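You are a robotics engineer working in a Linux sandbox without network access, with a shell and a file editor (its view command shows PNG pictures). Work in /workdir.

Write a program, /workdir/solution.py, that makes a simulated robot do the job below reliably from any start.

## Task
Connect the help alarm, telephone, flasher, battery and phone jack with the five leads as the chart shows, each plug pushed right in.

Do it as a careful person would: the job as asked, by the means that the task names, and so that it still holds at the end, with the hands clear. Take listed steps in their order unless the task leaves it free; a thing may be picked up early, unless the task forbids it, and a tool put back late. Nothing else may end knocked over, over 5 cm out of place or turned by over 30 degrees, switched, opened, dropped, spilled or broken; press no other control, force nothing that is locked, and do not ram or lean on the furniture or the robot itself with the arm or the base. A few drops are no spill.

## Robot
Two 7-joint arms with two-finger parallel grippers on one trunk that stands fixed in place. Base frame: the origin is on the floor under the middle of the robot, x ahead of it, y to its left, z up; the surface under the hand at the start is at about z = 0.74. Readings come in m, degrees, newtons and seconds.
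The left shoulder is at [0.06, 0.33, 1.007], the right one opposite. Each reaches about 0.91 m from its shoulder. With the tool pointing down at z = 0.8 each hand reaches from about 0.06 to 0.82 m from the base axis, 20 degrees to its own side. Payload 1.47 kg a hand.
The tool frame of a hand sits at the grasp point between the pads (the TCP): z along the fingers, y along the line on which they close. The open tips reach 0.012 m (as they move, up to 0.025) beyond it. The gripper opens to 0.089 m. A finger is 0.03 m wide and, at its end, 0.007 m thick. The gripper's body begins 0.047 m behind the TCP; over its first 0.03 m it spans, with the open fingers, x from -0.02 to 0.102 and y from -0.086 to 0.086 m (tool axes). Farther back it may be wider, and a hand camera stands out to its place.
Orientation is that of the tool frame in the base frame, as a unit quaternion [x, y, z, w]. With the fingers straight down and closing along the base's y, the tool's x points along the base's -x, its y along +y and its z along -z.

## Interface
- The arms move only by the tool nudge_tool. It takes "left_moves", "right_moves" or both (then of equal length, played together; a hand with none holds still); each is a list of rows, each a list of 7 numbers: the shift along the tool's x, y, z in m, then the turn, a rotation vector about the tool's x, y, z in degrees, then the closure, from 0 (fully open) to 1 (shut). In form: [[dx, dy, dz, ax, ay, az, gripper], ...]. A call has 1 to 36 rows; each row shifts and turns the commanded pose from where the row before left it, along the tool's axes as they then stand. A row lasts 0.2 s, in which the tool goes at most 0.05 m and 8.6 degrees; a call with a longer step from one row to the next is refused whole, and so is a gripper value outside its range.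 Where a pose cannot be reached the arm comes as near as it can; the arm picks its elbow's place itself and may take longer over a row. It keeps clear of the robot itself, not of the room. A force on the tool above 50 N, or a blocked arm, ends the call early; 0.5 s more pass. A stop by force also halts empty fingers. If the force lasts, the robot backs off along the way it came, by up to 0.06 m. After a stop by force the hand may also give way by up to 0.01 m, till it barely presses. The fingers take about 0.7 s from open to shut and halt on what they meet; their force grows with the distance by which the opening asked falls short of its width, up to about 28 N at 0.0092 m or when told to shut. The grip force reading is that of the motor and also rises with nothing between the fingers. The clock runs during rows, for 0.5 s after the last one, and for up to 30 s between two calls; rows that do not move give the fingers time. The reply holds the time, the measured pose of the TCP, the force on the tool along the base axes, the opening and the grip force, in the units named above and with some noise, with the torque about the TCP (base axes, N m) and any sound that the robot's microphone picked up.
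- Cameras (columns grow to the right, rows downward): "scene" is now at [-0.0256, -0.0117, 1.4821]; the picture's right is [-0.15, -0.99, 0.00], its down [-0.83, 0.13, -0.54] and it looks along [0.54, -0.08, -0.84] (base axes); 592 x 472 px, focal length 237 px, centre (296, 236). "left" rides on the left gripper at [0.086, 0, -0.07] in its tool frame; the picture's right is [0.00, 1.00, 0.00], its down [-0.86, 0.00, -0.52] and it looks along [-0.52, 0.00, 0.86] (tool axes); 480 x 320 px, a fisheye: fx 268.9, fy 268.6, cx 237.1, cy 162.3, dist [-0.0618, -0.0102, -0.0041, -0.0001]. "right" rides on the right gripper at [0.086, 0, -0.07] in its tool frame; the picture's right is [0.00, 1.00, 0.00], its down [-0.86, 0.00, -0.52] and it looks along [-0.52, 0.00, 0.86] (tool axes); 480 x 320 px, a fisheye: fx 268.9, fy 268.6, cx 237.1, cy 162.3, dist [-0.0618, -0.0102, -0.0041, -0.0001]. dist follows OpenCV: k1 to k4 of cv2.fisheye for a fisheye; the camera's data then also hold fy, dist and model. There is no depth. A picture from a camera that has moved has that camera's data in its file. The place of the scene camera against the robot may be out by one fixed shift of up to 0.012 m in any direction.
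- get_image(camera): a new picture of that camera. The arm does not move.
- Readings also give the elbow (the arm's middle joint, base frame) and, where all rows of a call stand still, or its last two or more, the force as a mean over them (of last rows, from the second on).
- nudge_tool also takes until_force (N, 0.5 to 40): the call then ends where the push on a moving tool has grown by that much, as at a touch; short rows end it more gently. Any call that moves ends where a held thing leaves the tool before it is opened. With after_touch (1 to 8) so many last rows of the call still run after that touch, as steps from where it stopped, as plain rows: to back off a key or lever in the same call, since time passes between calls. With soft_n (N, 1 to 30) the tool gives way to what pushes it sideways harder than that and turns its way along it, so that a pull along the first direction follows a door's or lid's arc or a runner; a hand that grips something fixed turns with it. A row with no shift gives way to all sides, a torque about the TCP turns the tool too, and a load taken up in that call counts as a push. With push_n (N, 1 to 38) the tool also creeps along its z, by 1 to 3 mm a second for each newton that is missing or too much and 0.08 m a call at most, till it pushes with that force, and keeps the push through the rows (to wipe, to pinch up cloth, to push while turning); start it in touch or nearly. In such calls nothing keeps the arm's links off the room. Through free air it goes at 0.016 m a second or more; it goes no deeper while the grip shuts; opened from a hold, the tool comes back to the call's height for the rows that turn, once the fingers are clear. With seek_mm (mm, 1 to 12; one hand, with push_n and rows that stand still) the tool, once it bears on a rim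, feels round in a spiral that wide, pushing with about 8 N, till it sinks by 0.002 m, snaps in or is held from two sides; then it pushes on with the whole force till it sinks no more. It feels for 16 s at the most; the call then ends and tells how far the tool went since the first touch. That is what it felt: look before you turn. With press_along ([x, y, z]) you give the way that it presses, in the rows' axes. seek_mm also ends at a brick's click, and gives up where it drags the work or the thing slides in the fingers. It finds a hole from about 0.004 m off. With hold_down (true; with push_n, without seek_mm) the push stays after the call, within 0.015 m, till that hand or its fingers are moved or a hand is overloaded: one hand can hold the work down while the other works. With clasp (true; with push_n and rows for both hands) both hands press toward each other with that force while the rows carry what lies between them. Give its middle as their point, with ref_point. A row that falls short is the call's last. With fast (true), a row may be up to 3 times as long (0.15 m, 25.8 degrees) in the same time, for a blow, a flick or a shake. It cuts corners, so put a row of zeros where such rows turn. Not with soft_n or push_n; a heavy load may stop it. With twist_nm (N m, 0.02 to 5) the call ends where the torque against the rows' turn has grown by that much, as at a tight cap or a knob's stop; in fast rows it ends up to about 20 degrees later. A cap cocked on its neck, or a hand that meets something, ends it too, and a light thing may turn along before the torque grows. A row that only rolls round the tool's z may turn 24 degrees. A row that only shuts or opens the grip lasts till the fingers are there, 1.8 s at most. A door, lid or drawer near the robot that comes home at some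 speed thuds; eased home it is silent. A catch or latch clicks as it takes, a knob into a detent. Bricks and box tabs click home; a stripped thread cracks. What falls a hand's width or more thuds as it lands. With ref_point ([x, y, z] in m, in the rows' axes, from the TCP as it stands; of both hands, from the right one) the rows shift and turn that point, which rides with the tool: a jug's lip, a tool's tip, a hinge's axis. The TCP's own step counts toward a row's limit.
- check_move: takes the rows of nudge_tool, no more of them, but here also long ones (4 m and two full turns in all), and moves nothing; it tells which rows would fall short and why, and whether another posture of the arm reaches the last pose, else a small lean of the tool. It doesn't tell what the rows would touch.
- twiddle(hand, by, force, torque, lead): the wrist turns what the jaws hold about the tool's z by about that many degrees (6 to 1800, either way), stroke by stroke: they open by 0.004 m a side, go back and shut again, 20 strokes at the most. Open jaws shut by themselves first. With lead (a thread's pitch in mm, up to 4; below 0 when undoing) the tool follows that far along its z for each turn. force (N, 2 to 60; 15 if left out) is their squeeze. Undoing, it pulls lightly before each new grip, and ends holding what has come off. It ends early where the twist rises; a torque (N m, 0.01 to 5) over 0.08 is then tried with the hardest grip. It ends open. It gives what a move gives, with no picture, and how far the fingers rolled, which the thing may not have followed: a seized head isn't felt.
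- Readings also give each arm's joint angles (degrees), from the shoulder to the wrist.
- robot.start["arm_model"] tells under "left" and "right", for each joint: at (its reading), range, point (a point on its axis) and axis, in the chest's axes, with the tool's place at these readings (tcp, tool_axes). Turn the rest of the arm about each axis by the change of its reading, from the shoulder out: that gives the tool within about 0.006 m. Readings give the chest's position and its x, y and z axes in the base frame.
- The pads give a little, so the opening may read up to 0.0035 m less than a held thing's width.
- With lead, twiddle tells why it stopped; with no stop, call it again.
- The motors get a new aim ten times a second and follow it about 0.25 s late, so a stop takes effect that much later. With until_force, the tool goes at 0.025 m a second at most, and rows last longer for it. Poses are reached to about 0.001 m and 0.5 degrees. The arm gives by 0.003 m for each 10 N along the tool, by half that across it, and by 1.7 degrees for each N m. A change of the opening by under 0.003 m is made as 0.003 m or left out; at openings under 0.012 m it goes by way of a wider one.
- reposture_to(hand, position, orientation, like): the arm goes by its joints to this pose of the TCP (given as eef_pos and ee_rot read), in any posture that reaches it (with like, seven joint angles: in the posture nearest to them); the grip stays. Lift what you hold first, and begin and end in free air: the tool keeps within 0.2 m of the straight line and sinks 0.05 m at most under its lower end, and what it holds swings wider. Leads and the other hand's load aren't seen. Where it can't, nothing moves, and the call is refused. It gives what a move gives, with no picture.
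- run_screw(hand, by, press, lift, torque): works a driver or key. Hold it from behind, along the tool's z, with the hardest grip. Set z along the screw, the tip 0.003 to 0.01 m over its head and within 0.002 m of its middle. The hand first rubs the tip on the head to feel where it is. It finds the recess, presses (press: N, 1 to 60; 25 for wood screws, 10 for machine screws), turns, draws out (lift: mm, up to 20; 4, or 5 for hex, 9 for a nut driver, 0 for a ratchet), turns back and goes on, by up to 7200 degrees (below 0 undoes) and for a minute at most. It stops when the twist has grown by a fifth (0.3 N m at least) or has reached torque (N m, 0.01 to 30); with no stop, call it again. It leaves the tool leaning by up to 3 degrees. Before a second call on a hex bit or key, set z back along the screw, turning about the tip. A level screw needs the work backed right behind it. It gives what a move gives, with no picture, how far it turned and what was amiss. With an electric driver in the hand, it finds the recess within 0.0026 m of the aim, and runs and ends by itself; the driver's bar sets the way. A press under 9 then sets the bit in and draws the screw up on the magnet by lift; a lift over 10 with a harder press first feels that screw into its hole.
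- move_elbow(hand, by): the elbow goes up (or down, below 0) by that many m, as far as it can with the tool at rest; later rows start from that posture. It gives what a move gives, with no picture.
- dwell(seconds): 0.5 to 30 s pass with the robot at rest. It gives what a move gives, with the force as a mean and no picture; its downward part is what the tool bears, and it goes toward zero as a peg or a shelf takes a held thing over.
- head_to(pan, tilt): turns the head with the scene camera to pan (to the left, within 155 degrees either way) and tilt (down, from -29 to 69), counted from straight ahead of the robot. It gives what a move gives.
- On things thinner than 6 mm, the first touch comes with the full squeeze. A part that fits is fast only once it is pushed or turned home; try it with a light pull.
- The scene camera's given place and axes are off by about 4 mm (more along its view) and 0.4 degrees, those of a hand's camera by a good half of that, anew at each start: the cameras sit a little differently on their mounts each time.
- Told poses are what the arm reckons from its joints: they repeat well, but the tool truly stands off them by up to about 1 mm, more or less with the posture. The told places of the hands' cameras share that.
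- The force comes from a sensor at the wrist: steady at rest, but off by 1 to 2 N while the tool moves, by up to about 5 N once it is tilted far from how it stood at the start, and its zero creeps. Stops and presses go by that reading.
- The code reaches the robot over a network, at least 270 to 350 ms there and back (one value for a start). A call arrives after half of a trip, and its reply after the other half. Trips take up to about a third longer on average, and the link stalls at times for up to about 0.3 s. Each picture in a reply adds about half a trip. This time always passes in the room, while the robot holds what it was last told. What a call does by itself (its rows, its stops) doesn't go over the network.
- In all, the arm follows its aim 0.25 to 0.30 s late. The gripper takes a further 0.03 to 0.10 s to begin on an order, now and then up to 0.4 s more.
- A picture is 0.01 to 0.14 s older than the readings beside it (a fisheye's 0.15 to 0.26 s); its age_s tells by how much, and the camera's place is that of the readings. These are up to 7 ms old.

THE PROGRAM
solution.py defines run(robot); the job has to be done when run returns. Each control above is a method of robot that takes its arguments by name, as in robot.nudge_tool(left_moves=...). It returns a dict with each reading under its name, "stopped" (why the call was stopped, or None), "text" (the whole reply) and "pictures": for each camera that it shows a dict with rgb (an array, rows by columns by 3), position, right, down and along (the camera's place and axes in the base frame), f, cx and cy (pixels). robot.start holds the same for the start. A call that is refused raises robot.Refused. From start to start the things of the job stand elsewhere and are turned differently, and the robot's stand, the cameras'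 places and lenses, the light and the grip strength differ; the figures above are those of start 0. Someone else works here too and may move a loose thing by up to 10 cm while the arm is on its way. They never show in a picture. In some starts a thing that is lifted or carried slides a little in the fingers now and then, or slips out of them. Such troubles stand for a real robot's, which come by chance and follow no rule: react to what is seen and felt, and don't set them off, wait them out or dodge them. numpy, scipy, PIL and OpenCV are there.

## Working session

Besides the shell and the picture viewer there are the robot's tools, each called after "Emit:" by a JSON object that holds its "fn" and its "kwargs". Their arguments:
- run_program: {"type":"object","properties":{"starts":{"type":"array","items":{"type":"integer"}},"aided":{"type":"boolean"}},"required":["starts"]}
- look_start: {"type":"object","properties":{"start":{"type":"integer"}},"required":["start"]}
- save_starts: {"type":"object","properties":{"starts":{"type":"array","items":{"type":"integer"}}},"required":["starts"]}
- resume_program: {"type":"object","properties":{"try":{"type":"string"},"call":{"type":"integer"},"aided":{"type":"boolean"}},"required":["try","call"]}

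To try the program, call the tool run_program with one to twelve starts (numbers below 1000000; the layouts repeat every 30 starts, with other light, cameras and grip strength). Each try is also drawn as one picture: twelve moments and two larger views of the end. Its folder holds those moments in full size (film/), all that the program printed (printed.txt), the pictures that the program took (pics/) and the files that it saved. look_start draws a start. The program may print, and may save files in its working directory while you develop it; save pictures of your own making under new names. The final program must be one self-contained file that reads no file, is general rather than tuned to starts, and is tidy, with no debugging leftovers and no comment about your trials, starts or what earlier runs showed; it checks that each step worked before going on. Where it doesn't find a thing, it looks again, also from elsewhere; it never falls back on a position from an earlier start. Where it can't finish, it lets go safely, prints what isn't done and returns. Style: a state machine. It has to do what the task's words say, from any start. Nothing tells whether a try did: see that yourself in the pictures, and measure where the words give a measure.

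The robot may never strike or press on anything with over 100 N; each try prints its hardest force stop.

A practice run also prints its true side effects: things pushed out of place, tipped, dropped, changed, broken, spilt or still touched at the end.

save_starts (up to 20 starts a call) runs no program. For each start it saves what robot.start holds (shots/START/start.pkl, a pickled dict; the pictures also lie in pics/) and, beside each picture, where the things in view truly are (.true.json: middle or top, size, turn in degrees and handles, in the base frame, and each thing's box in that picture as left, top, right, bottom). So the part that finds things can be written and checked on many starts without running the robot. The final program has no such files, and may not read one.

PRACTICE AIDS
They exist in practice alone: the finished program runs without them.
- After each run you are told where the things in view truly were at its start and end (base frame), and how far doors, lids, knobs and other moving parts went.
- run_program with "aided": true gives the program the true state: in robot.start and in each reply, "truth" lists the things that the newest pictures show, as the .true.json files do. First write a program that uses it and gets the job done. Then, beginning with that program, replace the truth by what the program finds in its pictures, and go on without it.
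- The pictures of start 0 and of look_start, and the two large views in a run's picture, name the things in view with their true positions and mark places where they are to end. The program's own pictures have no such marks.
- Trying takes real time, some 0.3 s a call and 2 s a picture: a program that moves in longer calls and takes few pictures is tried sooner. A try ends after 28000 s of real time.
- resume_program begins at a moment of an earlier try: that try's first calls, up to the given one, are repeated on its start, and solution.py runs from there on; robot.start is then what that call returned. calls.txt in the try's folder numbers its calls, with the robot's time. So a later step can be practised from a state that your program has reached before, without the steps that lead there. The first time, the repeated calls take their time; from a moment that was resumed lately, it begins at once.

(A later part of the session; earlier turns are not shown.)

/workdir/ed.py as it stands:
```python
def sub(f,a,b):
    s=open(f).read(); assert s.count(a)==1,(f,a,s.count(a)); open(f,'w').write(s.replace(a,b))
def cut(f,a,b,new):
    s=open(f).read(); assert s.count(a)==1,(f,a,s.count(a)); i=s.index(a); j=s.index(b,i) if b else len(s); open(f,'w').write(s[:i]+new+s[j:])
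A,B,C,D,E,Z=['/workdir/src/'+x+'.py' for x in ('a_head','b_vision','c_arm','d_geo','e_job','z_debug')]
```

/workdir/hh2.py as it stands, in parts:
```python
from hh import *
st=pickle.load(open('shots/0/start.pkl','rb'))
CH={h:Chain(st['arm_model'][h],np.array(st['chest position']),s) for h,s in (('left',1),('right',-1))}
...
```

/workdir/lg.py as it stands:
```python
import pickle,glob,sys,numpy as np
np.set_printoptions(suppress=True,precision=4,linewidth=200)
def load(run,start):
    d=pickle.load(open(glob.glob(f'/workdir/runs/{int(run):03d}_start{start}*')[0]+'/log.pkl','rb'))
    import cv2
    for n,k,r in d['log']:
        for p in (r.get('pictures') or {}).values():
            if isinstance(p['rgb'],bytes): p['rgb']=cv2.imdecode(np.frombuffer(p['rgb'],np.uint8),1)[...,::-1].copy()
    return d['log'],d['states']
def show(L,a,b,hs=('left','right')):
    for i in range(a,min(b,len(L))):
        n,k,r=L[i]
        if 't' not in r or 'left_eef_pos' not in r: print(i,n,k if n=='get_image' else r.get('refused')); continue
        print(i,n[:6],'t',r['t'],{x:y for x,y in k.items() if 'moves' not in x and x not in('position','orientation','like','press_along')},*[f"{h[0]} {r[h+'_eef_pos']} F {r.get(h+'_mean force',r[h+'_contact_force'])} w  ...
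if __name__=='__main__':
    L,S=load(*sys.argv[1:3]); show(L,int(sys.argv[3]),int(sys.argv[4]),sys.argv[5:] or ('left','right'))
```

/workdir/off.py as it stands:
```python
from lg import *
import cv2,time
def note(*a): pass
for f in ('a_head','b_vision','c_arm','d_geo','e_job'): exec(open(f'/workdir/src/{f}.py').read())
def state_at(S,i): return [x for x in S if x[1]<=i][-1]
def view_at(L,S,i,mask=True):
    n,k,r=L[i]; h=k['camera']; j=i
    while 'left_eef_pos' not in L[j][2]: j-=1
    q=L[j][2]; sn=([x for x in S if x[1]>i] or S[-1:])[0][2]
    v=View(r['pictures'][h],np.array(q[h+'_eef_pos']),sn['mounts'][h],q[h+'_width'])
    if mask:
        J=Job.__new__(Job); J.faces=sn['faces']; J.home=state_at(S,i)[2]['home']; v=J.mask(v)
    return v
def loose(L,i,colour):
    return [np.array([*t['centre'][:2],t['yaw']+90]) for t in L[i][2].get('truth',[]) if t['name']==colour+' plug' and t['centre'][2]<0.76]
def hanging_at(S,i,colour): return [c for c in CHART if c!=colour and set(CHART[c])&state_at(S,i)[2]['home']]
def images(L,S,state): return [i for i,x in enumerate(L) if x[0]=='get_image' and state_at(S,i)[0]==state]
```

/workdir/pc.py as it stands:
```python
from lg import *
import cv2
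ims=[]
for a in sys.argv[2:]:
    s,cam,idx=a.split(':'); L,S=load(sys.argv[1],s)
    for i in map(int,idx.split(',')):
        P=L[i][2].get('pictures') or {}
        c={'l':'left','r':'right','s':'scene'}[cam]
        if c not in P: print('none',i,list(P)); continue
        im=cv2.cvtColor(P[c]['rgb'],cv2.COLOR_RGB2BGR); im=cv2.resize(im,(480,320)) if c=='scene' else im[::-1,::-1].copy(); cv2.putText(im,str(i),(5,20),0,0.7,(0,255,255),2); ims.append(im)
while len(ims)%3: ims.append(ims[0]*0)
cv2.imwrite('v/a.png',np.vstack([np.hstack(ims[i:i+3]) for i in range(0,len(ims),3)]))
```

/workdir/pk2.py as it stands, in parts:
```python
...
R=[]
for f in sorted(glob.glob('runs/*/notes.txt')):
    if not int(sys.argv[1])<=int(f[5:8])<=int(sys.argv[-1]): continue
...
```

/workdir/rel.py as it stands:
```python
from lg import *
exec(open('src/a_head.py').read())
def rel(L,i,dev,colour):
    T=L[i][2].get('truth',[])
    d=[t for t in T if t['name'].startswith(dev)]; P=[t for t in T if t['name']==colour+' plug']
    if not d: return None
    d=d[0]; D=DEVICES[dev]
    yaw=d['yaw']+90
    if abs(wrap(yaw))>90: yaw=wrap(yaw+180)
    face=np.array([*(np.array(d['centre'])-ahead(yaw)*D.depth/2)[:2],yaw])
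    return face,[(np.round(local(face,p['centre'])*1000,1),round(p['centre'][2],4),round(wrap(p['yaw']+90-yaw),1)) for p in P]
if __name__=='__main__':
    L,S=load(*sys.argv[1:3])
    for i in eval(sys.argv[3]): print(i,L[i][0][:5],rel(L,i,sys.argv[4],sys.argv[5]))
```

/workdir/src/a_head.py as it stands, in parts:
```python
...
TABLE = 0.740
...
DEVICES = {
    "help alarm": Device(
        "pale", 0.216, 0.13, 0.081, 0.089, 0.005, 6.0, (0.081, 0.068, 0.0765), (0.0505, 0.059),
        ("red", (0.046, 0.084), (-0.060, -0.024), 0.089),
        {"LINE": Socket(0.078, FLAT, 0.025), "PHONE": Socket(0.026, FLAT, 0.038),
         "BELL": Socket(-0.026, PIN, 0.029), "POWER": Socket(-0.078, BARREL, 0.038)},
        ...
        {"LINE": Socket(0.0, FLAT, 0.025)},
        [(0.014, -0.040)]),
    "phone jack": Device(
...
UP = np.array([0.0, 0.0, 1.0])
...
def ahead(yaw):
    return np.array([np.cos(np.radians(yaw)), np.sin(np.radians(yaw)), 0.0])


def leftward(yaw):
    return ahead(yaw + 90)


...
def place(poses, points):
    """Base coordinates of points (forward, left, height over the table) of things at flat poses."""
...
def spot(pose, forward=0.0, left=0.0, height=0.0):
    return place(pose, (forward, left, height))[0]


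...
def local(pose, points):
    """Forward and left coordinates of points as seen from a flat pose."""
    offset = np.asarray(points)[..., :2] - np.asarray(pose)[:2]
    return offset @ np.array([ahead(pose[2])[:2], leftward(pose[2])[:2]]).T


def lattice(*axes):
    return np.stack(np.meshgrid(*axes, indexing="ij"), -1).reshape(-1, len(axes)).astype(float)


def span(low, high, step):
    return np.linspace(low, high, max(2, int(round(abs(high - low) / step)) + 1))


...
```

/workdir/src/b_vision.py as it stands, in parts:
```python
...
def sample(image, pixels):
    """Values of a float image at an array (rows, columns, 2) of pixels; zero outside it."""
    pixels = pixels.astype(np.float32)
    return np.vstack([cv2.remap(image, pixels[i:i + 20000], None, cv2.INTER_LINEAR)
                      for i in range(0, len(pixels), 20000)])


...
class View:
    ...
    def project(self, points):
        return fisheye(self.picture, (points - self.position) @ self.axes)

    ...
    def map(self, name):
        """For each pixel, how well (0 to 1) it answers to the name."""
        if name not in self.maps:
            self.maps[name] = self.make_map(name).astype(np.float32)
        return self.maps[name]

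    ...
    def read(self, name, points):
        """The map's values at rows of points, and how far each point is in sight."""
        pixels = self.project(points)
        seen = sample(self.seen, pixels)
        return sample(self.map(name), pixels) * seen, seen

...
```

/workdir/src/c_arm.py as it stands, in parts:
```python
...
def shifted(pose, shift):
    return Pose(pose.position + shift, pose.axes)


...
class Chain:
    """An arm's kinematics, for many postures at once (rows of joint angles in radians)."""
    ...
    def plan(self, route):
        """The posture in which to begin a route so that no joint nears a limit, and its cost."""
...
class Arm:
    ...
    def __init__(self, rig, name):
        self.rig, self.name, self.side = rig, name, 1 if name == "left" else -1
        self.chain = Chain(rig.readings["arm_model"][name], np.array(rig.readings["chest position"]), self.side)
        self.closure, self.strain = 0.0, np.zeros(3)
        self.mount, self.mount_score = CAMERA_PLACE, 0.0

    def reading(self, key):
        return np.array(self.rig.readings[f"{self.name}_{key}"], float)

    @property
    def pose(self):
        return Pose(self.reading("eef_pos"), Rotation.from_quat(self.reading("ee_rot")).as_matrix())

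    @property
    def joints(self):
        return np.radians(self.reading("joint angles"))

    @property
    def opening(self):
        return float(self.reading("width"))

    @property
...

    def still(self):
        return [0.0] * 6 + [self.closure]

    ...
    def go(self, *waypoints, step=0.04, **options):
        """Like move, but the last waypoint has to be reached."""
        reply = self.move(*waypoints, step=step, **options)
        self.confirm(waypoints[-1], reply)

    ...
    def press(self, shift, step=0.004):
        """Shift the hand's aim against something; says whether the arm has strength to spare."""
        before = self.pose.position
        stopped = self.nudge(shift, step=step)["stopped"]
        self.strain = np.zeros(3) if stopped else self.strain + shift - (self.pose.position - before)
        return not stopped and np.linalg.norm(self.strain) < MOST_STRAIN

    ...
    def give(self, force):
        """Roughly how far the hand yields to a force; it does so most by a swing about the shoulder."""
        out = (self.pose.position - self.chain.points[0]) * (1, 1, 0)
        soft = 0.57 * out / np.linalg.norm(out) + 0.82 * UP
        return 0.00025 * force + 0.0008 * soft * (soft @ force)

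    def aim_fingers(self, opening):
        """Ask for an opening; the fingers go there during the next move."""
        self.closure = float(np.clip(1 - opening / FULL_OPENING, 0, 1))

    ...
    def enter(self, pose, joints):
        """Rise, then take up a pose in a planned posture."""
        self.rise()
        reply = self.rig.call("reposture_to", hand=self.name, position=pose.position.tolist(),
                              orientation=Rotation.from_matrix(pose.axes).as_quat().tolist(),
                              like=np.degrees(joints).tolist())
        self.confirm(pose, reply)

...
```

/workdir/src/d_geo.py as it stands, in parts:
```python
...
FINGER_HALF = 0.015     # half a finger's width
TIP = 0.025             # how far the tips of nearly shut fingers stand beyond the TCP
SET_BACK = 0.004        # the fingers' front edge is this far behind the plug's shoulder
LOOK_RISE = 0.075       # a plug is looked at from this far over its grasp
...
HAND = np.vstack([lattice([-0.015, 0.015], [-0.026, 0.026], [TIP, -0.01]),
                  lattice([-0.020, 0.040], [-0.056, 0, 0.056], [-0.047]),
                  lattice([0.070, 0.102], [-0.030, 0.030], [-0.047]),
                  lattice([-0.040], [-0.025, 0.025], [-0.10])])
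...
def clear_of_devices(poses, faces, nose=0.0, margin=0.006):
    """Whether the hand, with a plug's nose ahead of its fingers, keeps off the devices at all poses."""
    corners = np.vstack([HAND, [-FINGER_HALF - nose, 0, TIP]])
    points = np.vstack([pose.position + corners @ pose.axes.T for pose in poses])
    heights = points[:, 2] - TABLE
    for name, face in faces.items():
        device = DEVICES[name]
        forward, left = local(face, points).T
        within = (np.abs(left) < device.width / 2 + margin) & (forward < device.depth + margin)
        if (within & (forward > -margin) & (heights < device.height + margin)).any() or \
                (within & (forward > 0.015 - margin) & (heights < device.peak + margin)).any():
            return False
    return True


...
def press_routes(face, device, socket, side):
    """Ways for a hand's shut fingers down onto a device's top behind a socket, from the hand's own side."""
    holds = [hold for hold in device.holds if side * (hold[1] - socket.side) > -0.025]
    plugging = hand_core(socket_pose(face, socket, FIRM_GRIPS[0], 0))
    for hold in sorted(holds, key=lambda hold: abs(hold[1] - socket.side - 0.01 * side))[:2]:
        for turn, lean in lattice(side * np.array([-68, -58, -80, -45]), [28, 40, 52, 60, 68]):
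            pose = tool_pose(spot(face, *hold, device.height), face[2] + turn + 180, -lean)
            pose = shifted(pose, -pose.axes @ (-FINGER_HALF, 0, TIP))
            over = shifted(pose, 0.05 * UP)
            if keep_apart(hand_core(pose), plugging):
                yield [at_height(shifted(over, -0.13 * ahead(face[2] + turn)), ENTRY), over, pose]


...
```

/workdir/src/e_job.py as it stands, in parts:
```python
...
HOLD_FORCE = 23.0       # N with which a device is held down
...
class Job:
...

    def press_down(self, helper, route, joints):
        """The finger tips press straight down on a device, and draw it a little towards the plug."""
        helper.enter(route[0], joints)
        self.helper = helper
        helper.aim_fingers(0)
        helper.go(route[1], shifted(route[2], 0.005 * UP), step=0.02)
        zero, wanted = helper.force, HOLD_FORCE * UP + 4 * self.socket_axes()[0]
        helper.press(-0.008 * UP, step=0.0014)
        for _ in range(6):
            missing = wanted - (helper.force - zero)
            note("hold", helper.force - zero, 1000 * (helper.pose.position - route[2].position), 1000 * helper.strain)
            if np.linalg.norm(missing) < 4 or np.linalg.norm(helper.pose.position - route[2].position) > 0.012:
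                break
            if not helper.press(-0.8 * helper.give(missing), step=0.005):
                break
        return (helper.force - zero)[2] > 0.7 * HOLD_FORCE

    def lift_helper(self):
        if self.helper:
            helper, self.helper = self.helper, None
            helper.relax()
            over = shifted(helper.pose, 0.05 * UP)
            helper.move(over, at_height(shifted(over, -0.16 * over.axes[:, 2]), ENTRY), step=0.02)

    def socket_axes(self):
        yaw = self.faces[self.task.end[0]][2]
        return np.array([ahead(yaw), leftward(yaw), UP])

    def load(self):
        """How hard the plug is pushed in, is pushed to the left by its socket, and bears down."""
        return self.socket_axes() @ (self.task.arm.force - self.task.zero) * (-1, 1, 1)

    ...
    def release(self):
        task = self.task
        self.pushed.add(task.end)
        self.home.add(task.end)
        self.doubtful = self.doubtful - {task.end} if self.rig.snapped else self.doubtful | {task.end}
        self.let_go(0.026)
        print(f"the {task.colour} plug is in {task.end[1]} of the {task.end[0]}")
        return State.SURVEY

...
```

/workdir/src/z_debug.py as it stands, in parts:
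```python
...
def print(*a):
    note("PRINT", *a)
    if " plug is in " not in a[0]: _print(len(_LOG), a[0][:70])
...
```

View /workdir/v/a.png

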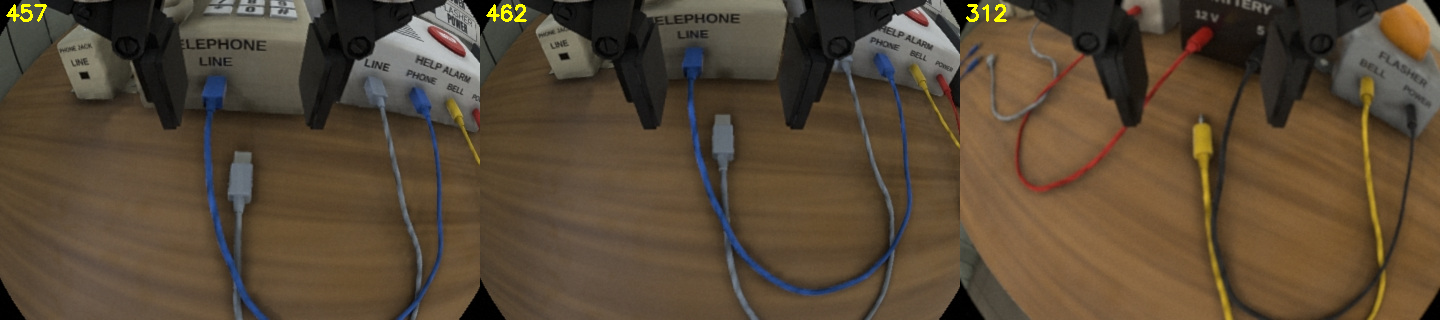

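```bash
cd /workdir && cat > hem.py <<'EOF'
from off import *
import re,glob,pickle
H=[];T=[]
for f in sorted(glob.glob('runs/*/notes.txt')):
    r,s=map(int,re.findall(r'\d+',f))
    if r not in eval(sys.argv[1]): continue
    lines=open(f).read().split('\n'); L=None; seen=set()
    for k,l in enumerate(lines):
        m=re.match(r'\s+(\d+) landings \[(\d+)',l)
        if m and int(m.group(2))>=20:
            if L is None: L,S=load(r,s)
            i=int(m.group(1))-1; t=[x for x in S if x[1]>i][0][2]['task']
            if t['end'] in seen: continue
            seen.add(t['end'])
            out=[]
            for l2 in lines[k+1:]:
                if l2.startswith('SURVEY'): break
                m2=re.match(r'\s+\d+ land \[\S+ (\S+)',l2)
                if m2: out.append('%d'%(1000*float(m2.group(1))))
                if 'PRINT' in l2: out.append('ok' if 'plug is in' in l2 else l2.split()[2])
                if l2.startswith('LAY'): out.append('laid')
            v=view_at(L,S,i,False); p=t['plug']
            g=place(p,lattice(span(0.11,-0.11,0.001),span(0.075,-0.075,0.001),[0.0065])).reshape(221,151,3)
            im=np.ascontiguousarray(sample(v.picture['rgb'].astype(np.float32),v.project(g))*1.3).clip(0,255).astype(np.uint8)
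            cv2.putText(im,'%d:%d'%(s,i),(2,12),0,0.45,(255,255,0),1); cv2.putText(im,' '.join(out),(2,215),0,0.45,(255,255,255),1)
            T.append(im); H.append((r,s,i))
pickle.dump(H,open('hem.pkl','wb'))
while len(T)%9: T.append(0*T[0])
cv2.imwrite('v/a.png',np.vstack([np.hstack(T[k:k+9]) for k in range(0,len(T),9)])[...,::-1]); print(len(H))
EOF
python3 hem.py '(14,15,21)'
```

```text
37
```

View /workdir/v/a.png

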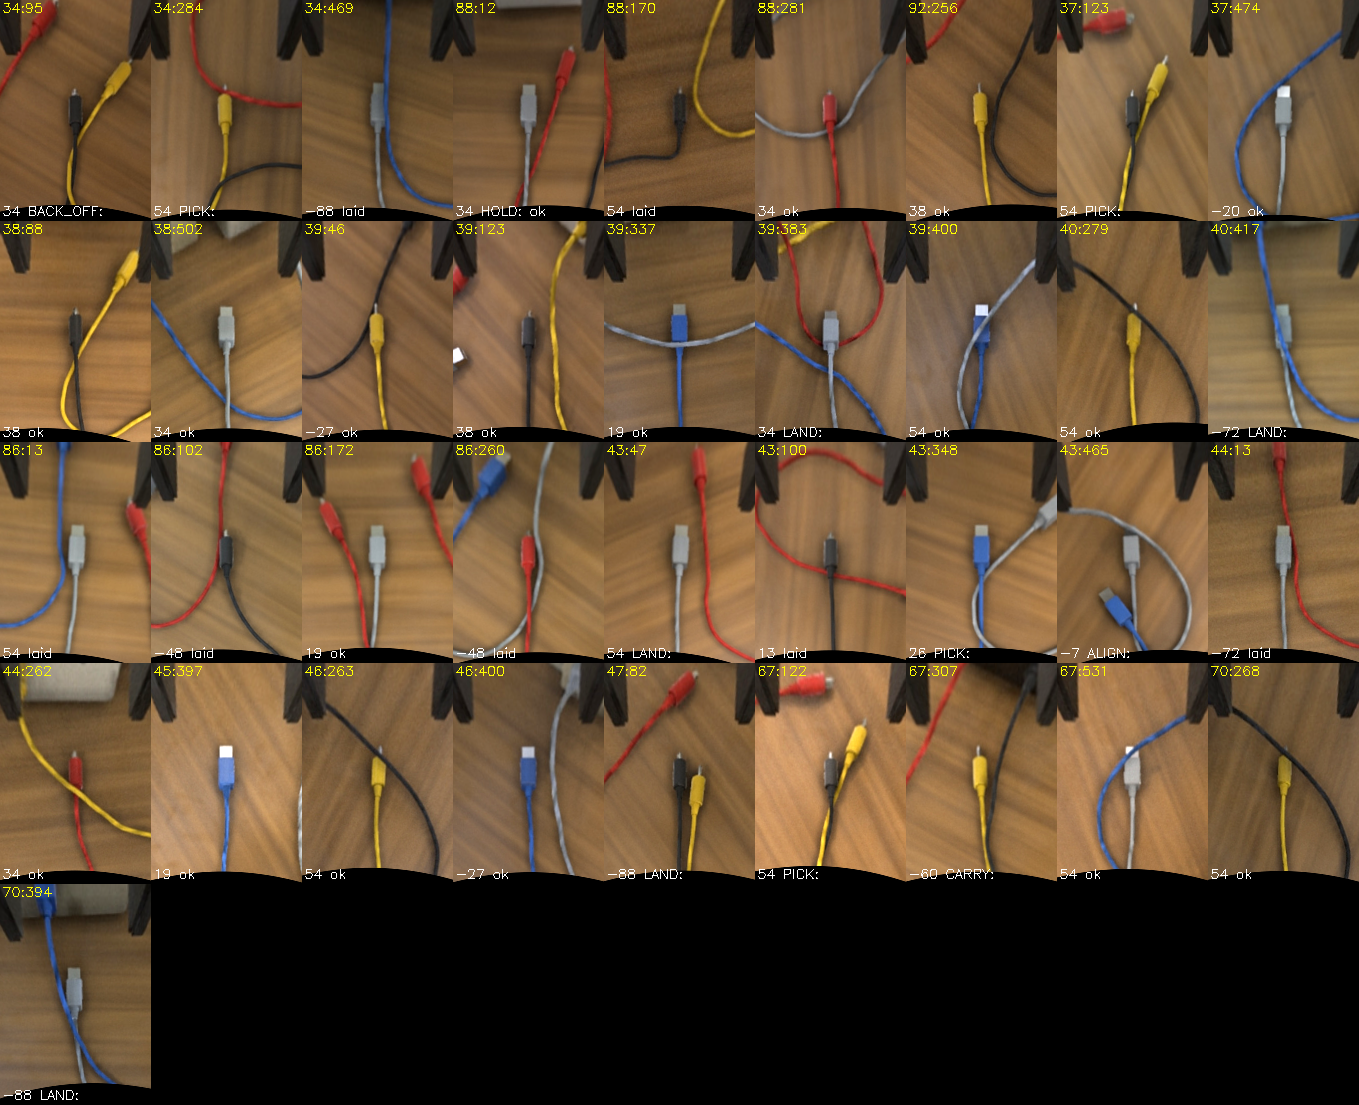

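```bash
cd /workdir && python3 - <<'EOF'
from off import *
L,S=load(21,70)
for i in (506,521,536,552,568,583,598):
    r=L[i][2]; sn=state_at(S,i)[2]; f=sn['faces']['telephone']; p=np.array(r['left_eef_pos']); R=Rotation.from_quat(r['left_ee_rot']).as_matrix()
    pl=min(loose(L,i,'grey'),key=lambda q:np.linalg.norm(q[:2]-p[:2]))
    print(i,'tcp in tel',(local(f,p)*1000).round(),round(1000*(p[2]-TABLE)),'yaw',round(np.degrees(np.arctan2(-R[1,0],-R[0,0]))-f[2]),'in plug',(local(pl,p)*1000).round(1),r['left_contact_force'],(R.T@r['left_wrist_torque']).round(2),r['left_width'],r['stopped'][60:200])
print(f)
print([t for t in L[0][2]['truth'] if 'telephone' in t['name']])
EOF
python3 nt.py 21 67 458 515 | cut -c1-250
```

```text
506 tcp in tel [ -7. 131.] 59 yaw 17 in plug [-6.1 -0.8] [-0.4, 1.2, 1.3] [0.19 0.14 0.03] 0.0304  by as much as was asked; the commanded pose now lies on the row's line, as far along as the tool got
521 tcp in tel [ -6. 131.] 59 yaw 18 in plug [-7.2 -0.6] [-2.0, 2.6, 2.6] [0.34 0.12 0.05] 0.0308  by as much as was asked; the commanded pose now lies on the row's line, as far along as the tool got
536 tcp in tel [ -1. 133.] 60 yaw 18 in plug [-0.9 -0.5] [0.7, 1.2, 0.1] [ 0.08  0.16 -0.02] 0.0304  by as much as was asked; the commanded pose now lies on the row's line, as far along as the tool got
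552 tcp in tel [  4. 134.] 41 yaw 18 in plug [ 3.8 -0.9] [0.2, 1.0, 0.6] [0.11 0.13 0.01] 0.0308 by as much as was asked; the commanded pose now lies on the row's line, as far along as the tool got
568 tcp in tel [  8. 136.] 40 yaw 17 in plug [ 9.3 -0.3] [0.3, 0.6, -0.6] [0.04 0.08 0.01] 0.0308 by as much as was asked; the commanded pose now lies on the row's line, as far along as the tool got
583 tcp in tel [-12. 129.] 59 yaw 17 in plug [-12.6  -0.3] [-0.4, 0.9, 1.1] [0.14 0.1  0.03] 0.0308  by as much as was asked; the commanded pose now lies on the row's line, as far along as the tool got
598 tcp in tel [  4. 136.] 56 yaw 17 in plug [4.7 0.6] [-0.4, 1.7, 1.2] [0.16 0.12 0.02] 0.0304  by as much as was asked; the commanded pose now lies on the row's line, as far along as the tool got
[ 0.5139  0.2475 14.4   ]
[{'name': 'big button telephone', 'centre': [0.66, 0.276, 0.795], 'size': [0.15, 0.15, 0.109], 'yaw': -81.0, 'tilt': 0, 'foot_top_z': [0.74, 0.849]}]
  458 order [[blue tel 1.02] [grey pho 1.32]]
HOVER call 458 t 930 real 2765 blue [telephone LINE] left [ 0.5751  0.3439 55.8   ] None [7 0.0000 0.0010 0.0310] 0.17 [  -7.    5.    8.  112.   -8.   60. -119.]
  462 hover [0.001  0.0015 2.3   ]
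  462 landings [2 1 3 0 0 0 3 0 0 3 0 0 7]
LAND call 462 t 942 real 2781
  464 land [7 0.0000 0.0010 0.0310] -0.0002
  465 centre [ 0.3998 -0.3183] -1.50 0.85 1.00
  466 grip 0.0153 -0.0002
  470 align [ 0.0024 -0.0002  0.    ] 0.77 [0 0.0000]
HOLD call 470 t 964 real 2852
  473 hold [-0.22 -0.5   1.89] [ 0.8616 -0.1199 -1.5729] [-0.1  0.1 -1.1]
  474 hold [ 4.31  3.14 16.43] [-2.2384 -2.3199 -1.1729] [ -3.5545  -2.2279 -16.013 ]
  475 hold [ 3.85  2.59 20.08] [-2.8384 -3.3199 -1.0729] [ -4.1578  -1.6926 -19.7235]
  476 align [ 0.0003 -0.      0.    ] 0.77 [0 0.0000]
    push -2.8:0,-0,0 | 1.8:0,-0,-1 | 3.1:2,1,-0 | 5.5:5,2,1 | 7.2:8,2,2 | 9.4:9,1,1 | 11.6:9,1,1 | 14.9:9,1,-0 | 17.0:8,-0,-0 | 20.2:10,0,1
REGRIP call 487 t 993 real 2978
    push 23.6:13,1,1 | 9.0:0,0,1 | 9.2:7,2,2 | 11.2:10,2,4 | 13.7:9,0,1 | 16.3:10,1,1 | 17.8:13,2,2 | 18.7:17,3,2 | 19.9:21,3,2
REGRIP call 499 t 1011 real 3054
    push 21.1:25,2,2 | 9.3:-0,-0,-0 | 9.4:6,1,2 | 9.9:11,2,3 | 11.2:15,3,3 | 12.4:18,2,2 | 13.9:22,3,4 | 14.8:25,3,2 | 16.3:29,2,2 | 17.9:31,2,2 | 19.0:33,2,2 | 19.9:34,2,1
REGRIP call 514 t 1034 real 3156
    push 21.2:35,2,1
```

```bash
cd /workdir && cat > tel.py <<'EOF'
from rel import *
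for a in sys.argv[1:]:
    r,s=a.split(':')[:2]; L,S=load(r,s)
    ks=[k for k,x in enumerate(S) if x[2]['task'] and x[2]['task']['end'][0]=='telephone' and x[0] in('hold','push','regrip','seat','release')]
    f0=None
    I=sorted({S[k][1]-1 for k in ks}) if a.count(':')==1 else range(S[ks[0]][1]-1,S[ks[-1]][1]+4)
    for i in I:
        x=rel(L,i,'telephone','blue') if 0 else None
        T=L[i][2].get('truth',[]); d=[t for t in T if 'telephone' in t['name']]
        if not d: continue
        d=d[0]; yaw=d['yaw']+90; face=np.array([*(np.array(d['centre'])-ahead(yaw)*0.075)[:2],yaw]); f0=face if f0 is None else f0
        p=min([t for t in T if t['name']=='blue plug'],key=lambda t:np.linalg.norm(t['centre'][:2]-face[:2]))
        j=i
        while 'left_eef_pos' not in L[j][2]: j-=1
        q=L[j][2]; A=np.array([ahead(f0[2]),leftward(f0[2]),UP])
        print(s,i,'face',(local(f0,face)*1000).round(),face[2]-f0[2],'plug',(local(face,p['centre'])*1000).round(),p['yaw']+90-yaw,'helper',(local(f0,q['right_eef_pos'])*1000).round(),(A@q['right_contact_force']).round(),'push',(A@q['left_contact_force']).round())
EOF
python3 tel.py 21:67:all | awk 'NR<20 || NR%3==0'; python3 tel.py 21:70 21:72 21:43 21:44 21:45 21:46 21:47 | awk 'NR%2==0'
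```

```text
67 469 face [0. 0.] 0.0 plug [-46.   0.] 1.0 helper [-268. -339.] [-0. -1.  0.] push [-1. -1.  0.]
67 470 face [0. 0.] 0.0 plug [-46.   0.] 1.0 helper [ -38. -177.] [ 0. -2.  1.] push [-1. -0.  0.]
67 471 face [0. 0.] 0.0 plug [-46.   0.] 1.0 helper [ 10. -56.] [ 0. -2.  1.] push [-1. -0. -0.]
67 472 face [0. 0.] 0.0 plug [-46.   0.] 1.0 helper [ 10. -56.] [-0. -2.  4.] push [-1. -0. -0.]
67 473 face [0. 0.] 0.0 plug [-46.   0.] 1.0 helper [  7. -58.] [ 4. -0. 17.] push [-1. -1. -0.]
67 474 face [0. 0.] 0.0 plug [-46.   0.] 1.0 helper [  6. -59.] [ 4.  1. 24.] push [-1. -0. -0.]
67 475 face [0. 0.] 0.0 plug [-46.   0.] 1.0 helper [  6. -59.] [ 4.  1. 24.] push [-1. -0. -0.]
67 476 face [0. 0.] 0.0 plug [-27.  -0.] 1.0 helper [  6. -60.] [ 5.  0. 18.] push [-1. -0. -0.]
67 477 face [0. 0.] 0.0 plug [-23.  -1.] 1.0 helper [  6. -60.] [ 2. -3. 20.] push [-1. -0. -1.]
67 478 face [0. 0.] 0.0 plug [-21.  -1.] 1.0 helper [  6. -60.] [ 2. -4. 20.] push [-0. -1. -3.]
67 479 face [0. 0.] 0.0 plug [-19.  -0.] 1.0 helper [  6. -60.] [ 6.  1. 23.] push [-6.  2.  2.]
67 480 face [0. 0.] 0.0 plug [-17.  -1.] 1.0 helper [  6. -61.] [ 0. -4. 28.] push [-5.  1. -1.]
67 481 face [ 1. -1.] 1.0 plug [-16.   1.] -1.0 helper [  6. -61.] [ 3. -3. 20.] push [-10.   1.   1.]
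67 482 face [ 3. -1.] 1.0 plug [-16.  -0.] -1.0 helper [  6. -61.] [ 2. -4. 19.] push [-8. -0. -1.]
67 483 face [ 6. -1.] 1.0 plug [-16.  -0.] -1.0 helper [  6. -61.] [ 7.  3. 22.] push [-9. -0. -1.]
67 484 face [ 8. -2.] 1.0 plug [-16.   1.] -1.0 helper [  6. -61.] [ 6.  2. 23.] push [-10.  -0.   1.]
67 485 face [11. -1.] 1.0 plug [-16.  -0.] -1.0 helper [  6. -61.] [-0. -3. 25.] push [-10.  -0.   1.]
67 486 face [13. -1.] 1.0 plug [-14.   1.] -1.0 helper [  6. -61.] [ 0. -6. 26.] push [-9. -1. -1.]
67 487 face [13. -1.] 1.0 plug [-14.   1.] -1.0 helper [  6. -61.] [ 7.  1. 22.] push [-2. -1. -0.]
67 489 face [13. -1.] 1.0 plug [-14.   1.] -1.0 helper [  7. -61.] [ 1. -4. 26.] push [-0. -1.  0.]
67 492 face [15. -2.] 1.0 plug [-14.   1.] 0.0 helper [  7. -62.] [ 5. -1. 23.] push [-12.   2.   6.]
67 495 face [21. -3.] 2.0 plug [-13.   1.] -2.0 helper [  7. -61.] [ 8.  0. 17.] push [-15.   2.   3.]
67 498 face [25. -4.] 2.0 plug [-14.   1.] -3.0 helper [  9. -63.] [11.  1. 17.] push [-25.   1.   2.]
67 501 face [24. -3.] 2.0 plug [-13.   1.] -3.0 helper [  6. -61.] [ 6. -1. 18.] push [-1. -0.  0.]
67 504 face [25. -4.] 2.0 plug [-14.  -0.] -2.0 helper [  6. -61.] [ 7. -0. 18.] push [-13.   2.   4.]
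67 507 face [29. -5.] 2.0 plug [-13.   1.] -2.0 helper [  8. -62.] [10.  0. 17.] push [-23.   2.   4.]
67 510 face [33. -6.] 2.0 plug [-14.  -0.] -2.0 helper [ 11. -64.] [14.  2. 16.] push [-31.   1.   2.]
67 513 face [36. -7.] 2.0 plug [-13.   1.] -3.0 helper [ 13. -65.] [19.  2. 14.] push [-36.   1.   2.]
67 516 face [34. -7.] 2.0 plug [-13.   1.] -3.0 helper [  8. -65.] [ 4. -5.  1.] push [-5.  3.  1.]
70 367 face [0. 0.] 0.0 plug [-26.  -0.] 0.0 helper [  8. -58.] [ 5.  1. 20.] push [1. 0. 0.]
70 377 face [0. 0.] 0.0 plug [-12.  -0.] 0.0 helper [  8. -58.] [ 5.  1. 20.] push [-2.  0. -0.]
72 560 face [0. 0.] 0.0 plug [-27.  -0.] 0.0 helper [ 14. -56.] [ 2.  2. 23.] push [ 1.  0. -1.]
72 569 face [0. 0.] 0.0 plug [-12.  -1.] 0.0 helper [ 14. -56.] [ 2.  2. 23.] push [ 1.  1. -2.]
43 416 face [0. 0.] 0.0 plug [-25.   0.] -1.0 helper [  9. -60.] [ 3.  2. 23.] push [ 0.  0. -1.]
43 423 face [0. 0.] 0.0 plug [-11.   1.] -1.0 helper [  9. -60.] [ 3.  2. 23.] push [ 1.  1. -2.]
44 484 face [0. 0.] 0.0 plug [-26.  -0.] 1.0 helper [ 10. -57.] [ 7.  2. 20.] push [-0. -0.  0.]
44 494 face [0. 0.] 0.0 plug [-11.   0.] 1.0 helper [ 10. -57.] [ 6.  2. 20.] push [-3.  0. -1.]
45 414 face [0. 0.] 0.0 plug [-27.  -0.] 0.0 helper [  5. -57.] [ 5. -0. 23.] push [-1.  1. -0.]
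45 423 face [0. 0.] 0.0 plug [-12.   1.] 0.0 helper [  5. -57.] [ 6.  0. 23.] push [-3. -0. -1.]
46 416 face [0. 0.] 0.0 plug [-27.   1.] 0.0 helper [  5. -57.] [ 2. -1. 18.] push [ 0. -0. -0.]
46 430 face [13. -0.] 0.0 plug [-15.  -1.] 1.0 helper [  4. -58.] [ 0. -1. 20.] push [ 0. -0. -0.]
46 436 face [13. -0.] 0.0 plug [-12.  -0.] 0.0 helper [  4. -58.] [ 0. -1. 21.] push [ 2. -1. -0.]
47 463 face [0. 0.] 0.0 plug [-28.   1.] 0.0 helper [  4. -58.] [ 3.  4. 22.] push [-0. -0.  0.]
47 476 face [2. 1.] -2.0 plug [-14.  -1.] 1.0 helper [  4. -58.] [ 5.  5. 22.] push [-1. -1.  0.]
47 481 face [2. 1.] -2.0 plug [-12.  -1.] 1.0 helper [  4. -58.] [ 5.  5. 22.] push [ 1. -1.  0.]
```

```bash
cd /workdir && python3 - <<'EOF'
from off import *
for s,i in ((67,474),(67,486),(67,513),(46,416),(47,463),(45,414),(72,560),(70,367),(43,416),(44,484)):
    L,S=load(21,s); r=L[i][2]; sn=state_at(S,i)[2]; f=sn['faces']['telephone']; p=np.array(r['right_eef_pos']); R=Rotation.from_quat(r['right_ee_rot']).as_matrix(); z=R[:,2]
    tip=p+R@(-.015,0,.025); a=sn['faces']['help alarm']
    print(s,i,'tip',(local(f,tip)*1000).round(),round(1000*(tip[2]-TABLE),1),'turn',round(np.degrees(np.arctan2(z[1],z[0]))-f[2]),'lean',round(np.degrees(np.arccos(-z[2]))),'alarm corner',(1000*local(f,spot(a,0,.108))).round(),r['right_joint angles'],r['right_width'])
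EOF
python3 pc.py 21 67:l:475 46:l:415 47:l:462; ls runs/021_start67/film
```

```text
67 474 tip [ 11. -43.] 80.0 turn 67 lean 68 alarm corner [-45. -84.] [9.9, 67.0, 36.2, 64.5, 62.1, 27.4, -114.9] 0.0
67 486 tip [ 11. -44.] 79.6 turn 67 lean 68 alarm corner [-45. -84.] [9.8, 66.9, 36.2, 64.8, 62.2, 27.0, -115.0] 0.0
67 513 tip [ 18. -50.] 75.9 turn 65 lean 66 alarm corner [-45. -84.] [11.1, 66.5, 34.6, 64.1, 61.9, 24.9, -112.2] 0.0
46 416 tip [ 12. -42.] 79.7 turn 68 lean 68 alarm corner [ -29. -104.] [-3.1, 49.2, 43.4, 98.9, 93.5, 23.5, -146.5] 0.0
47 463 tip [ 12. -41.] 80.0 turn 67 lean 70 alarm corner [ -19. -108.] [15.1, 71.8, 47.2, 63.5, 59.8, 15.1, -117.3] 0.0
45 414 tip [ 13. -40.] 79.8 turn 68 lean 70 alarm corner [-13. -97.] [21.4, 38.1, 13.5, 104.2, 124.5, 37.1, -153.9] 0.0
72 560 tip [ 14. -41.] 80.2 turn 79 lean 62 alarm corner [  -6. -108.] [14.2, 67.9, 30.9, 58.2, 50.9, 25.1, -98.9] 0.0
70 367 tip [ 14. -41.] 79.2 turn 67 lean 70 alarm corner [  21. -106.] [4.4, 65.0, 54.4, 81.8, 83.5, 9.5, -143.4] 0.0
43 416 tip [ 13. -42.] 79.8 turn 67 lean 70 alarm corner [   5. -108.] [6.1, 83.3, 66.6, 69.2, 21.5, -13.7, -91.7] 0.0
44 484 tip [ 14. -40.] 80.2 turn 67 lean 70 alarm corner [ 32. -97.] [6.3, 46.5, 35.5, 98.2, 109.9, 26.8, -154.6] 0.0
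00_0s.png
01_39s.png
02_75s.png
03_112s.png
04_170s.png
05_250s.png
06_395s.png
07_551s.png
08_720s.png
09_843s.png
10_986s.png
11_1137s.png
```

View /workdir/v/a.png

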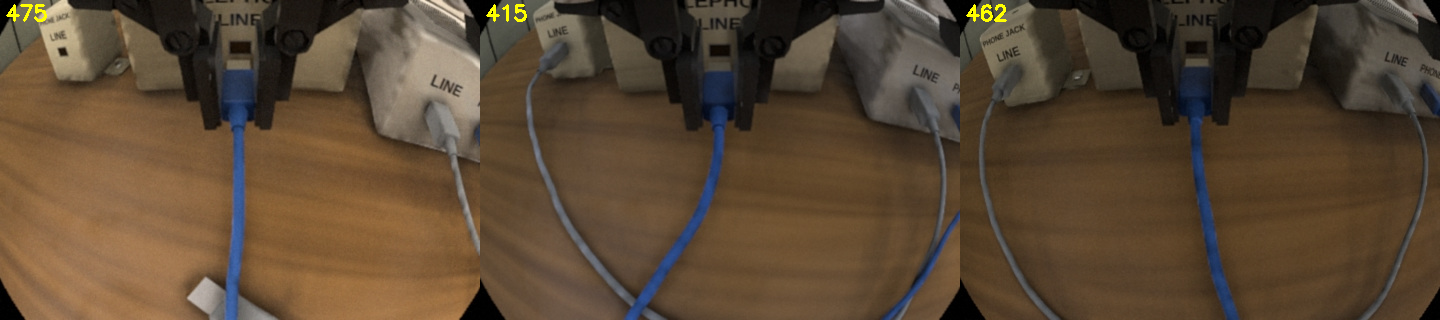

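```bash
cd /workdir && cat > hq.py <<'EOF'
from off import *
for a in sys.argv[1:]:
  r_,s=map(int,a.split(':')); L,S=load(r_,s)
  for k,x in enumerate(S):
    if x[0]!='hold': continue
    t=x[2]['task']; h='left' if t['arm']=='right' else 'right'; dev=t['end'][0]; f=x[2]['faces'][dev]
    e=[y[1] for y in S[k:] if y[0] in('release','recover','regrip')][0]
    I=[i for i in range(S[k+1][1],e) if h+'_eef_pos' in L[i][2]]; r=L[I[0]][2]; r0=L[x[1]+1][2] if L[x[1]][0]=='reposture_to' else L[x[1]+2][2]
    p=np.array(r[h+'_eef_pos']); R=Rotation.from_quat(r[h+'_ee_rot']).as_matrix(); z=R[:,2]; tip=p+R@(-.015,0,.025)
    F=np.array([L[i][2][h+'_contact_force'] for i in I[:5]])-r0[h+'_contact_force']; T=np.mean([L[i][2][h+'_wrist_torque'] for i in I[:5]],0)-r0[h+'_wrist_torque']
    Fm=F.mean(0); Tt=T+np.cross(p-tip,Fm); u=z*(1,1,0)/np.linalg.norm(z[:2]); rr=np.array([-Tt[1],Tt[0],0])/Fm[2]
    if dev=='telephone' or F.std(0).max()>1 or np.linalg.norm(rr)>.015: print(s,x[1],dev[:7],h[0],'z',round(1000*(tip[2]-TABLE-DEVICES[dev].height),1),'lean',round(np.degrees(np.arccos(-z[2]))),'contact from tip (along,across)',round(1000*rr@u),round(1000*np.cross(u,rr)[2]),'F',Fm.round(),'sd',F.std(0).max().round(1),'j6',r[h+'_joint angles'][5])
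EOF
python3 hq.py 21:67 21:46 21:47 21:45 21:72 21:70 21:43 21:44
```

```text
67 470 telepho r z -1.2 lean 68 contact from tip (along,across) -52 10 F [ 3.  0. 21.] sd 3.4 j6 27.4
46 411 telepho r z -1.3 lean 68 contact from tip (along,across) -27 3 F [ 2. -1. 20.] sd 2.4 j6 23.5
47 455 telepho r z -1.0 lean 70 contact from tip (along,across) -5 4 F [ 2.  2. 22.] sd 0.1 j6 15.1
45 407 telepho r z -1.2 lean 70 contact from tip (along,across) 2 7 F [ 5.  0. 22.] sd 0.3 j6 37.1
72 552 telepho r z -0.8 lean 62 contact from tip (along,across) -1 5 F [ 3.  1. 22.] sd 0.2 j6 25.1
70 360 telepho r z -1.8 lean 70 contact from tip (along,across) 1 4 F [ 5.  2. 21.] sd 0.3 j6 9.5
43 405 telepho r z -1.2 lean 70 contact from tip (along,across) -1 4 F [ 3.  1. 22.] sd 0.1 j6 -13.6
44 478 telepho r z -0.8 lean 70 contact from tip (along,across) 0 4 F [ 6.  3. 20.] sd 0.1 j6 26.8
```

```bash
cd /workdir && cat > ev13.py <<'EOF'
import sys,pickle
src=''.join(open(f'src/{f}.py').read() for f in ('a_head','b_vision','c_arm','d_geo'))
src=src.replace('[28, 40, 52, 60, 68]','[28, 40, 52, 60]').replace('[-68, -58, -80, -45]','[-68, -58, -80, -45, -90]')
exec(src)
FF,P=pickle.load(open('allfaces.pkl','rb'))
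st=pickle.load(open('shots/0/start.pkl','rb'))
CH={h:Chain(st['arm_model'][h],np.array(st['chest position']),s) for h,s in (('left',1),('right',-1))}
def ways(ch,face,dev,lab):
    o=[]
    for r in press_routes(face,dev,dev.sockets[lab],ch.side):
        q,c=ch.plan(r); z=r[2].axes[:,2]
        if np.isfinite(c): o.append('%d/%d'%(round(abs(np.degrees(np.arctan2(z[1],z[0]))-face[2])),round(np.degrees(np.arccos(-z[2])))))
    return '%2d %5s'%(len(o),''.join(o[:1]))
HS=[(0.137,-0.02),(0.137,-0.05),(0.014,-0.040),(0.014,-0.050),(0.014,-0.060)]
for s,p in sorted(P.items(),key=lambda x:np.hypot(x[1][0]-.06,x[1][1]+.33)):
    print('%2d %.2f'%(s,np.hypot(p[0]-.06,p[1]+.33)),' | '.join(ways(CH['right'],p,DEVICES['telephone']._replace(holds=[h]),'LINE') for h in HS))
EOF
OMP_NUM_THREADS=1 python3 ev13.py
```

```text
26 0.68 19 68/28 | 20 68/28 |  3 80/60 |  5 68/60 |  7 68/52
11 0.69 18 68/28 | 17 68/28 |  3 80/60 |  5 68/60 |  7 68/52
 0 0.72  8 68/52 | 12 68/40 |  3 80/60 |  5 68/60 |  7 68/52
 1 0.72 10 68/40 | 12 68/40 |  3 80/60 |  5 68/60 |  7 68/52
14 0.73  9 68/40 | 12 68/40 |  3 80/60 |  5 68/60 |  7 68/52
20 0.73 10 68/40 | 14 68/40 |  3 80/60 |  5 68/60 |  7 68/52
24 0.76  5 68/52 |  8 68/40 |  3 80/60 |  5 68/60 |  7 68/52
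 8 0.78  1 58/60 |  3 58/52 |  3 80/60 |  5 68/60 |  7 68/52
 6 0.78  2 58/52 |  6 68/52 |  3 80/60 |  5 68/60 |  7 68/52
22 0.78  7 68/52 |  8 68/40 |  3 80/60 |  5 68/60 |  6 68/52
10 0.79  0       |  2 58/52 |  3 80/60 |  5 68/60 |  7 68/52
 2 0.80  5 68/52 |  8 68/52 |  3 80/60 |  5 68/60 |  7 68/52
 5 0.80  0       |  2 68/60 |  3 80/60 |  5 68/60 |  7 68/52
 4 0.81  0       |  0       |  2 80/60 |  5 68/60 |  7 68/52
28 0.83  0       |  0       |  1 80/60 |  3 68/60 |  5 68/52
 7 0.83  0       |  0       |  1 80/60 |  3 68/60 |  4 68/52
12 0.85  0       |  0       |  2 80/60 |  5 68/60 |  6 68/52
 9 0.87  0       |  0       |  1 80/60 |  4 68/60 |  5 68/52
21 0.87  0       |  0       |  1 90/60 |  4 68/60 |  5 68/52
 3 0.87  0       |  0       |  3 80/60 |  4 80/52 |  5 58/60
27 0.88  0       |  0       |  1 80/60 |  2 68/60 |  5 68/52
19 0.88  0       |  0       |  2 80/60 |  2 80/52 |  4 68/60
```

```bash
cd /workdir && python3 - <<'EOF'
from ed import *
sub(A,"[(0.014, -0.040)]),","[(0.139, -0.025), (0.014, -0.040), (0.014, -0.052)]),")
sub(D,"0.01 * side))[:2]:","0.01 * side))[:3]:")
sub(D,"[28, 40, 52, 60, 68]","[28, 40, 52, 60]")
sub(D,"[-0.056, 0, 0.056]","[-0.066, 0, 0.066]")
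sub(D,"""            pose = shifted(pose, -pose.axes @ (-FINGER_HALF, 0, TIP))
""","""            pose = shifted(pose, -pose.axes @ TIP_EDGE)
""")
sub(D,"""SET_BACK = 0.004 ""","""TIP_EDGE = np.array([-FINGER_HALF, 0, TIP])
SET_BACK = 0.004 """)
sub(D,"[HAND, [-FINGER_HALF - nose, 0, TIP]]","[HAND, TIP_EDGE - (nose, 0, 0)]")
cut(E,"    def press_down(","    def lift_helper(",'''    def press_down(self, helper, route, joints):
        """Press straight down on a device and a little towards the plug; says whether the finger tips bear it."""
        helper.enter(route[0], joints)
        self.helper = helper
        helper.aim_fingers(0)
        helper.go(route[1], shifted(route[2], 0.005 * UP), step=0.02)
        zero, zero_torque, wanted = helper.force, helper.torque, HOLD_FORCE * UP + 4 * self.socket_axes()[0]
        helper.press(-0.008 * UP, step=0.0014)
        for _ in range(6):
            missing = wanted - (helper.force - zero)
            note("hold", helper.force - zero, 1000 * (helper.pose.position - route[2].position), 1000 * helper.strain)
            if np.linalg.norm(missing) < 4 or np.linalg.norm(helper.pose.position - route[2].position) > 0.012:
                break
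            if not helper.press(-0.8 * helper.give(missing), step=0.005):
                break
        about_tips = helper.torque - zero_torque - np.cross(helper.pose.axes @ TIP_EDGE, helper.force - zero)
        note("held", 1000 * local(self.faces[self.task.end[0]], route[2].position + route[2].axes @ TIP_EDGE), about_tips)
        return (helper.force - zero)[2] > 0.7 * HOLD_FORCE and np.linalg.norm(about_tips) < 0.4

''')
sub(C,'''    def still(self):''','''    @property
    def torque(self):
        return self.reading("wrist_torque")

    def still(self):''')
EOF
python3 nt.py 21 72 76 90 | cut -c1-200;  python3 nt.py 21 72 280 336 | grep -v hold | cut -c1-200; python3 pc.py 21 72:r:82,85,292,296 43:l:475,478
```

```text
  78 hover [ 0.0008 -0.0009 -0.4   ]
  78 landings [0 0 0 0 0 0 0 0 0 0 0 0 0]
LAND call 78 t 158 real 383
  80 land [7 0.0000 0.0010 0.0310] -0.0000
  81 centre [-1.3 -0.3] 0.0000 0.86 0.97
  82 grip 0.0130 -0.0000
  86 align [ 0.0019 -0.0009  0.    ] 1.24 [5 0.0983]
  86 PRINT ALIGN: the black plug has slid in the fingers
RECOVER call 86 t 179 real 451
  282 order [[red hel 0.49] [blue hel 1.77] [grey pho 2.01] [blue tel 2.35]]
HOVER call 282 t 593 real 1657 red [help alarm POWER] left [ 0.6229  0.1277 46.8   ] None [7 0.0000 0.0010 0.0310] 0.24 [  12.   23.   14.   88.  -13.   68. -104.]
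  287 hover [0.0015 0.0028 0.7   ]
  287 landings [1 9 0 20 38 75 0 154 298 0 67 0 0]
LAND call 287 t 609 real 1680
  289 land [7 0.0000 0.0010 0.0310] -0.0000
  290 centre [-2.6  0.6] -3.00 0.83 0.98
  292 centre [1.6996 0.5843] -1.50 0.81 0.99
  293 grip 0.0130 0.0005
  297 align [ 0.0029 -0.0012  0.    ] 0.82 [0 0.0000]
HOLD call 297 t 634 real 1779
  304 align [ 0.0003 -0.0001  0.    ] 0.84 [0 0.0000]
    push -3.1:-0,-0,-0 | 0.2:5,2,1
BACK_OFF call 307 t 655 real 1852
    push 0.9:8,2,2
  310 align [-0.0004  0.0003  0.    ] 0.83 [1 0.0168]
    push -3.0:-0,-0,-0 | 0.7:5,2,2
BACK_OFF call 313 t 664 real 1901
    push 1.6:7,1,2
  316 align [ 0.0001 -0.0004  0.    ] 0.83 [0 0.0000]
    push -3.4:0,0,-0
BACK_OFF call 318 t 672 real 1936
    push -0.3:9,3,4
  321 align [0.0001 0.0002 0.    ] 0.87 [1 0.0347]
    push -3.4:-0,0,0 | 0.2:4,-0,1
BACK_OFF call 324 t 681 real 1982
    push 1.6:7,0,2
  327 align [-0. -0.  0.] 0.87 [1 0.0280]
    push -3.7:0,0,-0 | 0.7:5,2,2
BACK_OFF call 330 t 691 real 2028
    push 1.7:8,3,3
  332 PRINT BACK_OFF: the red plug did not find its socket
RECOVER call 332 t 694 real 2044
none 292 []
none 296 ['left']
none 475 []
```

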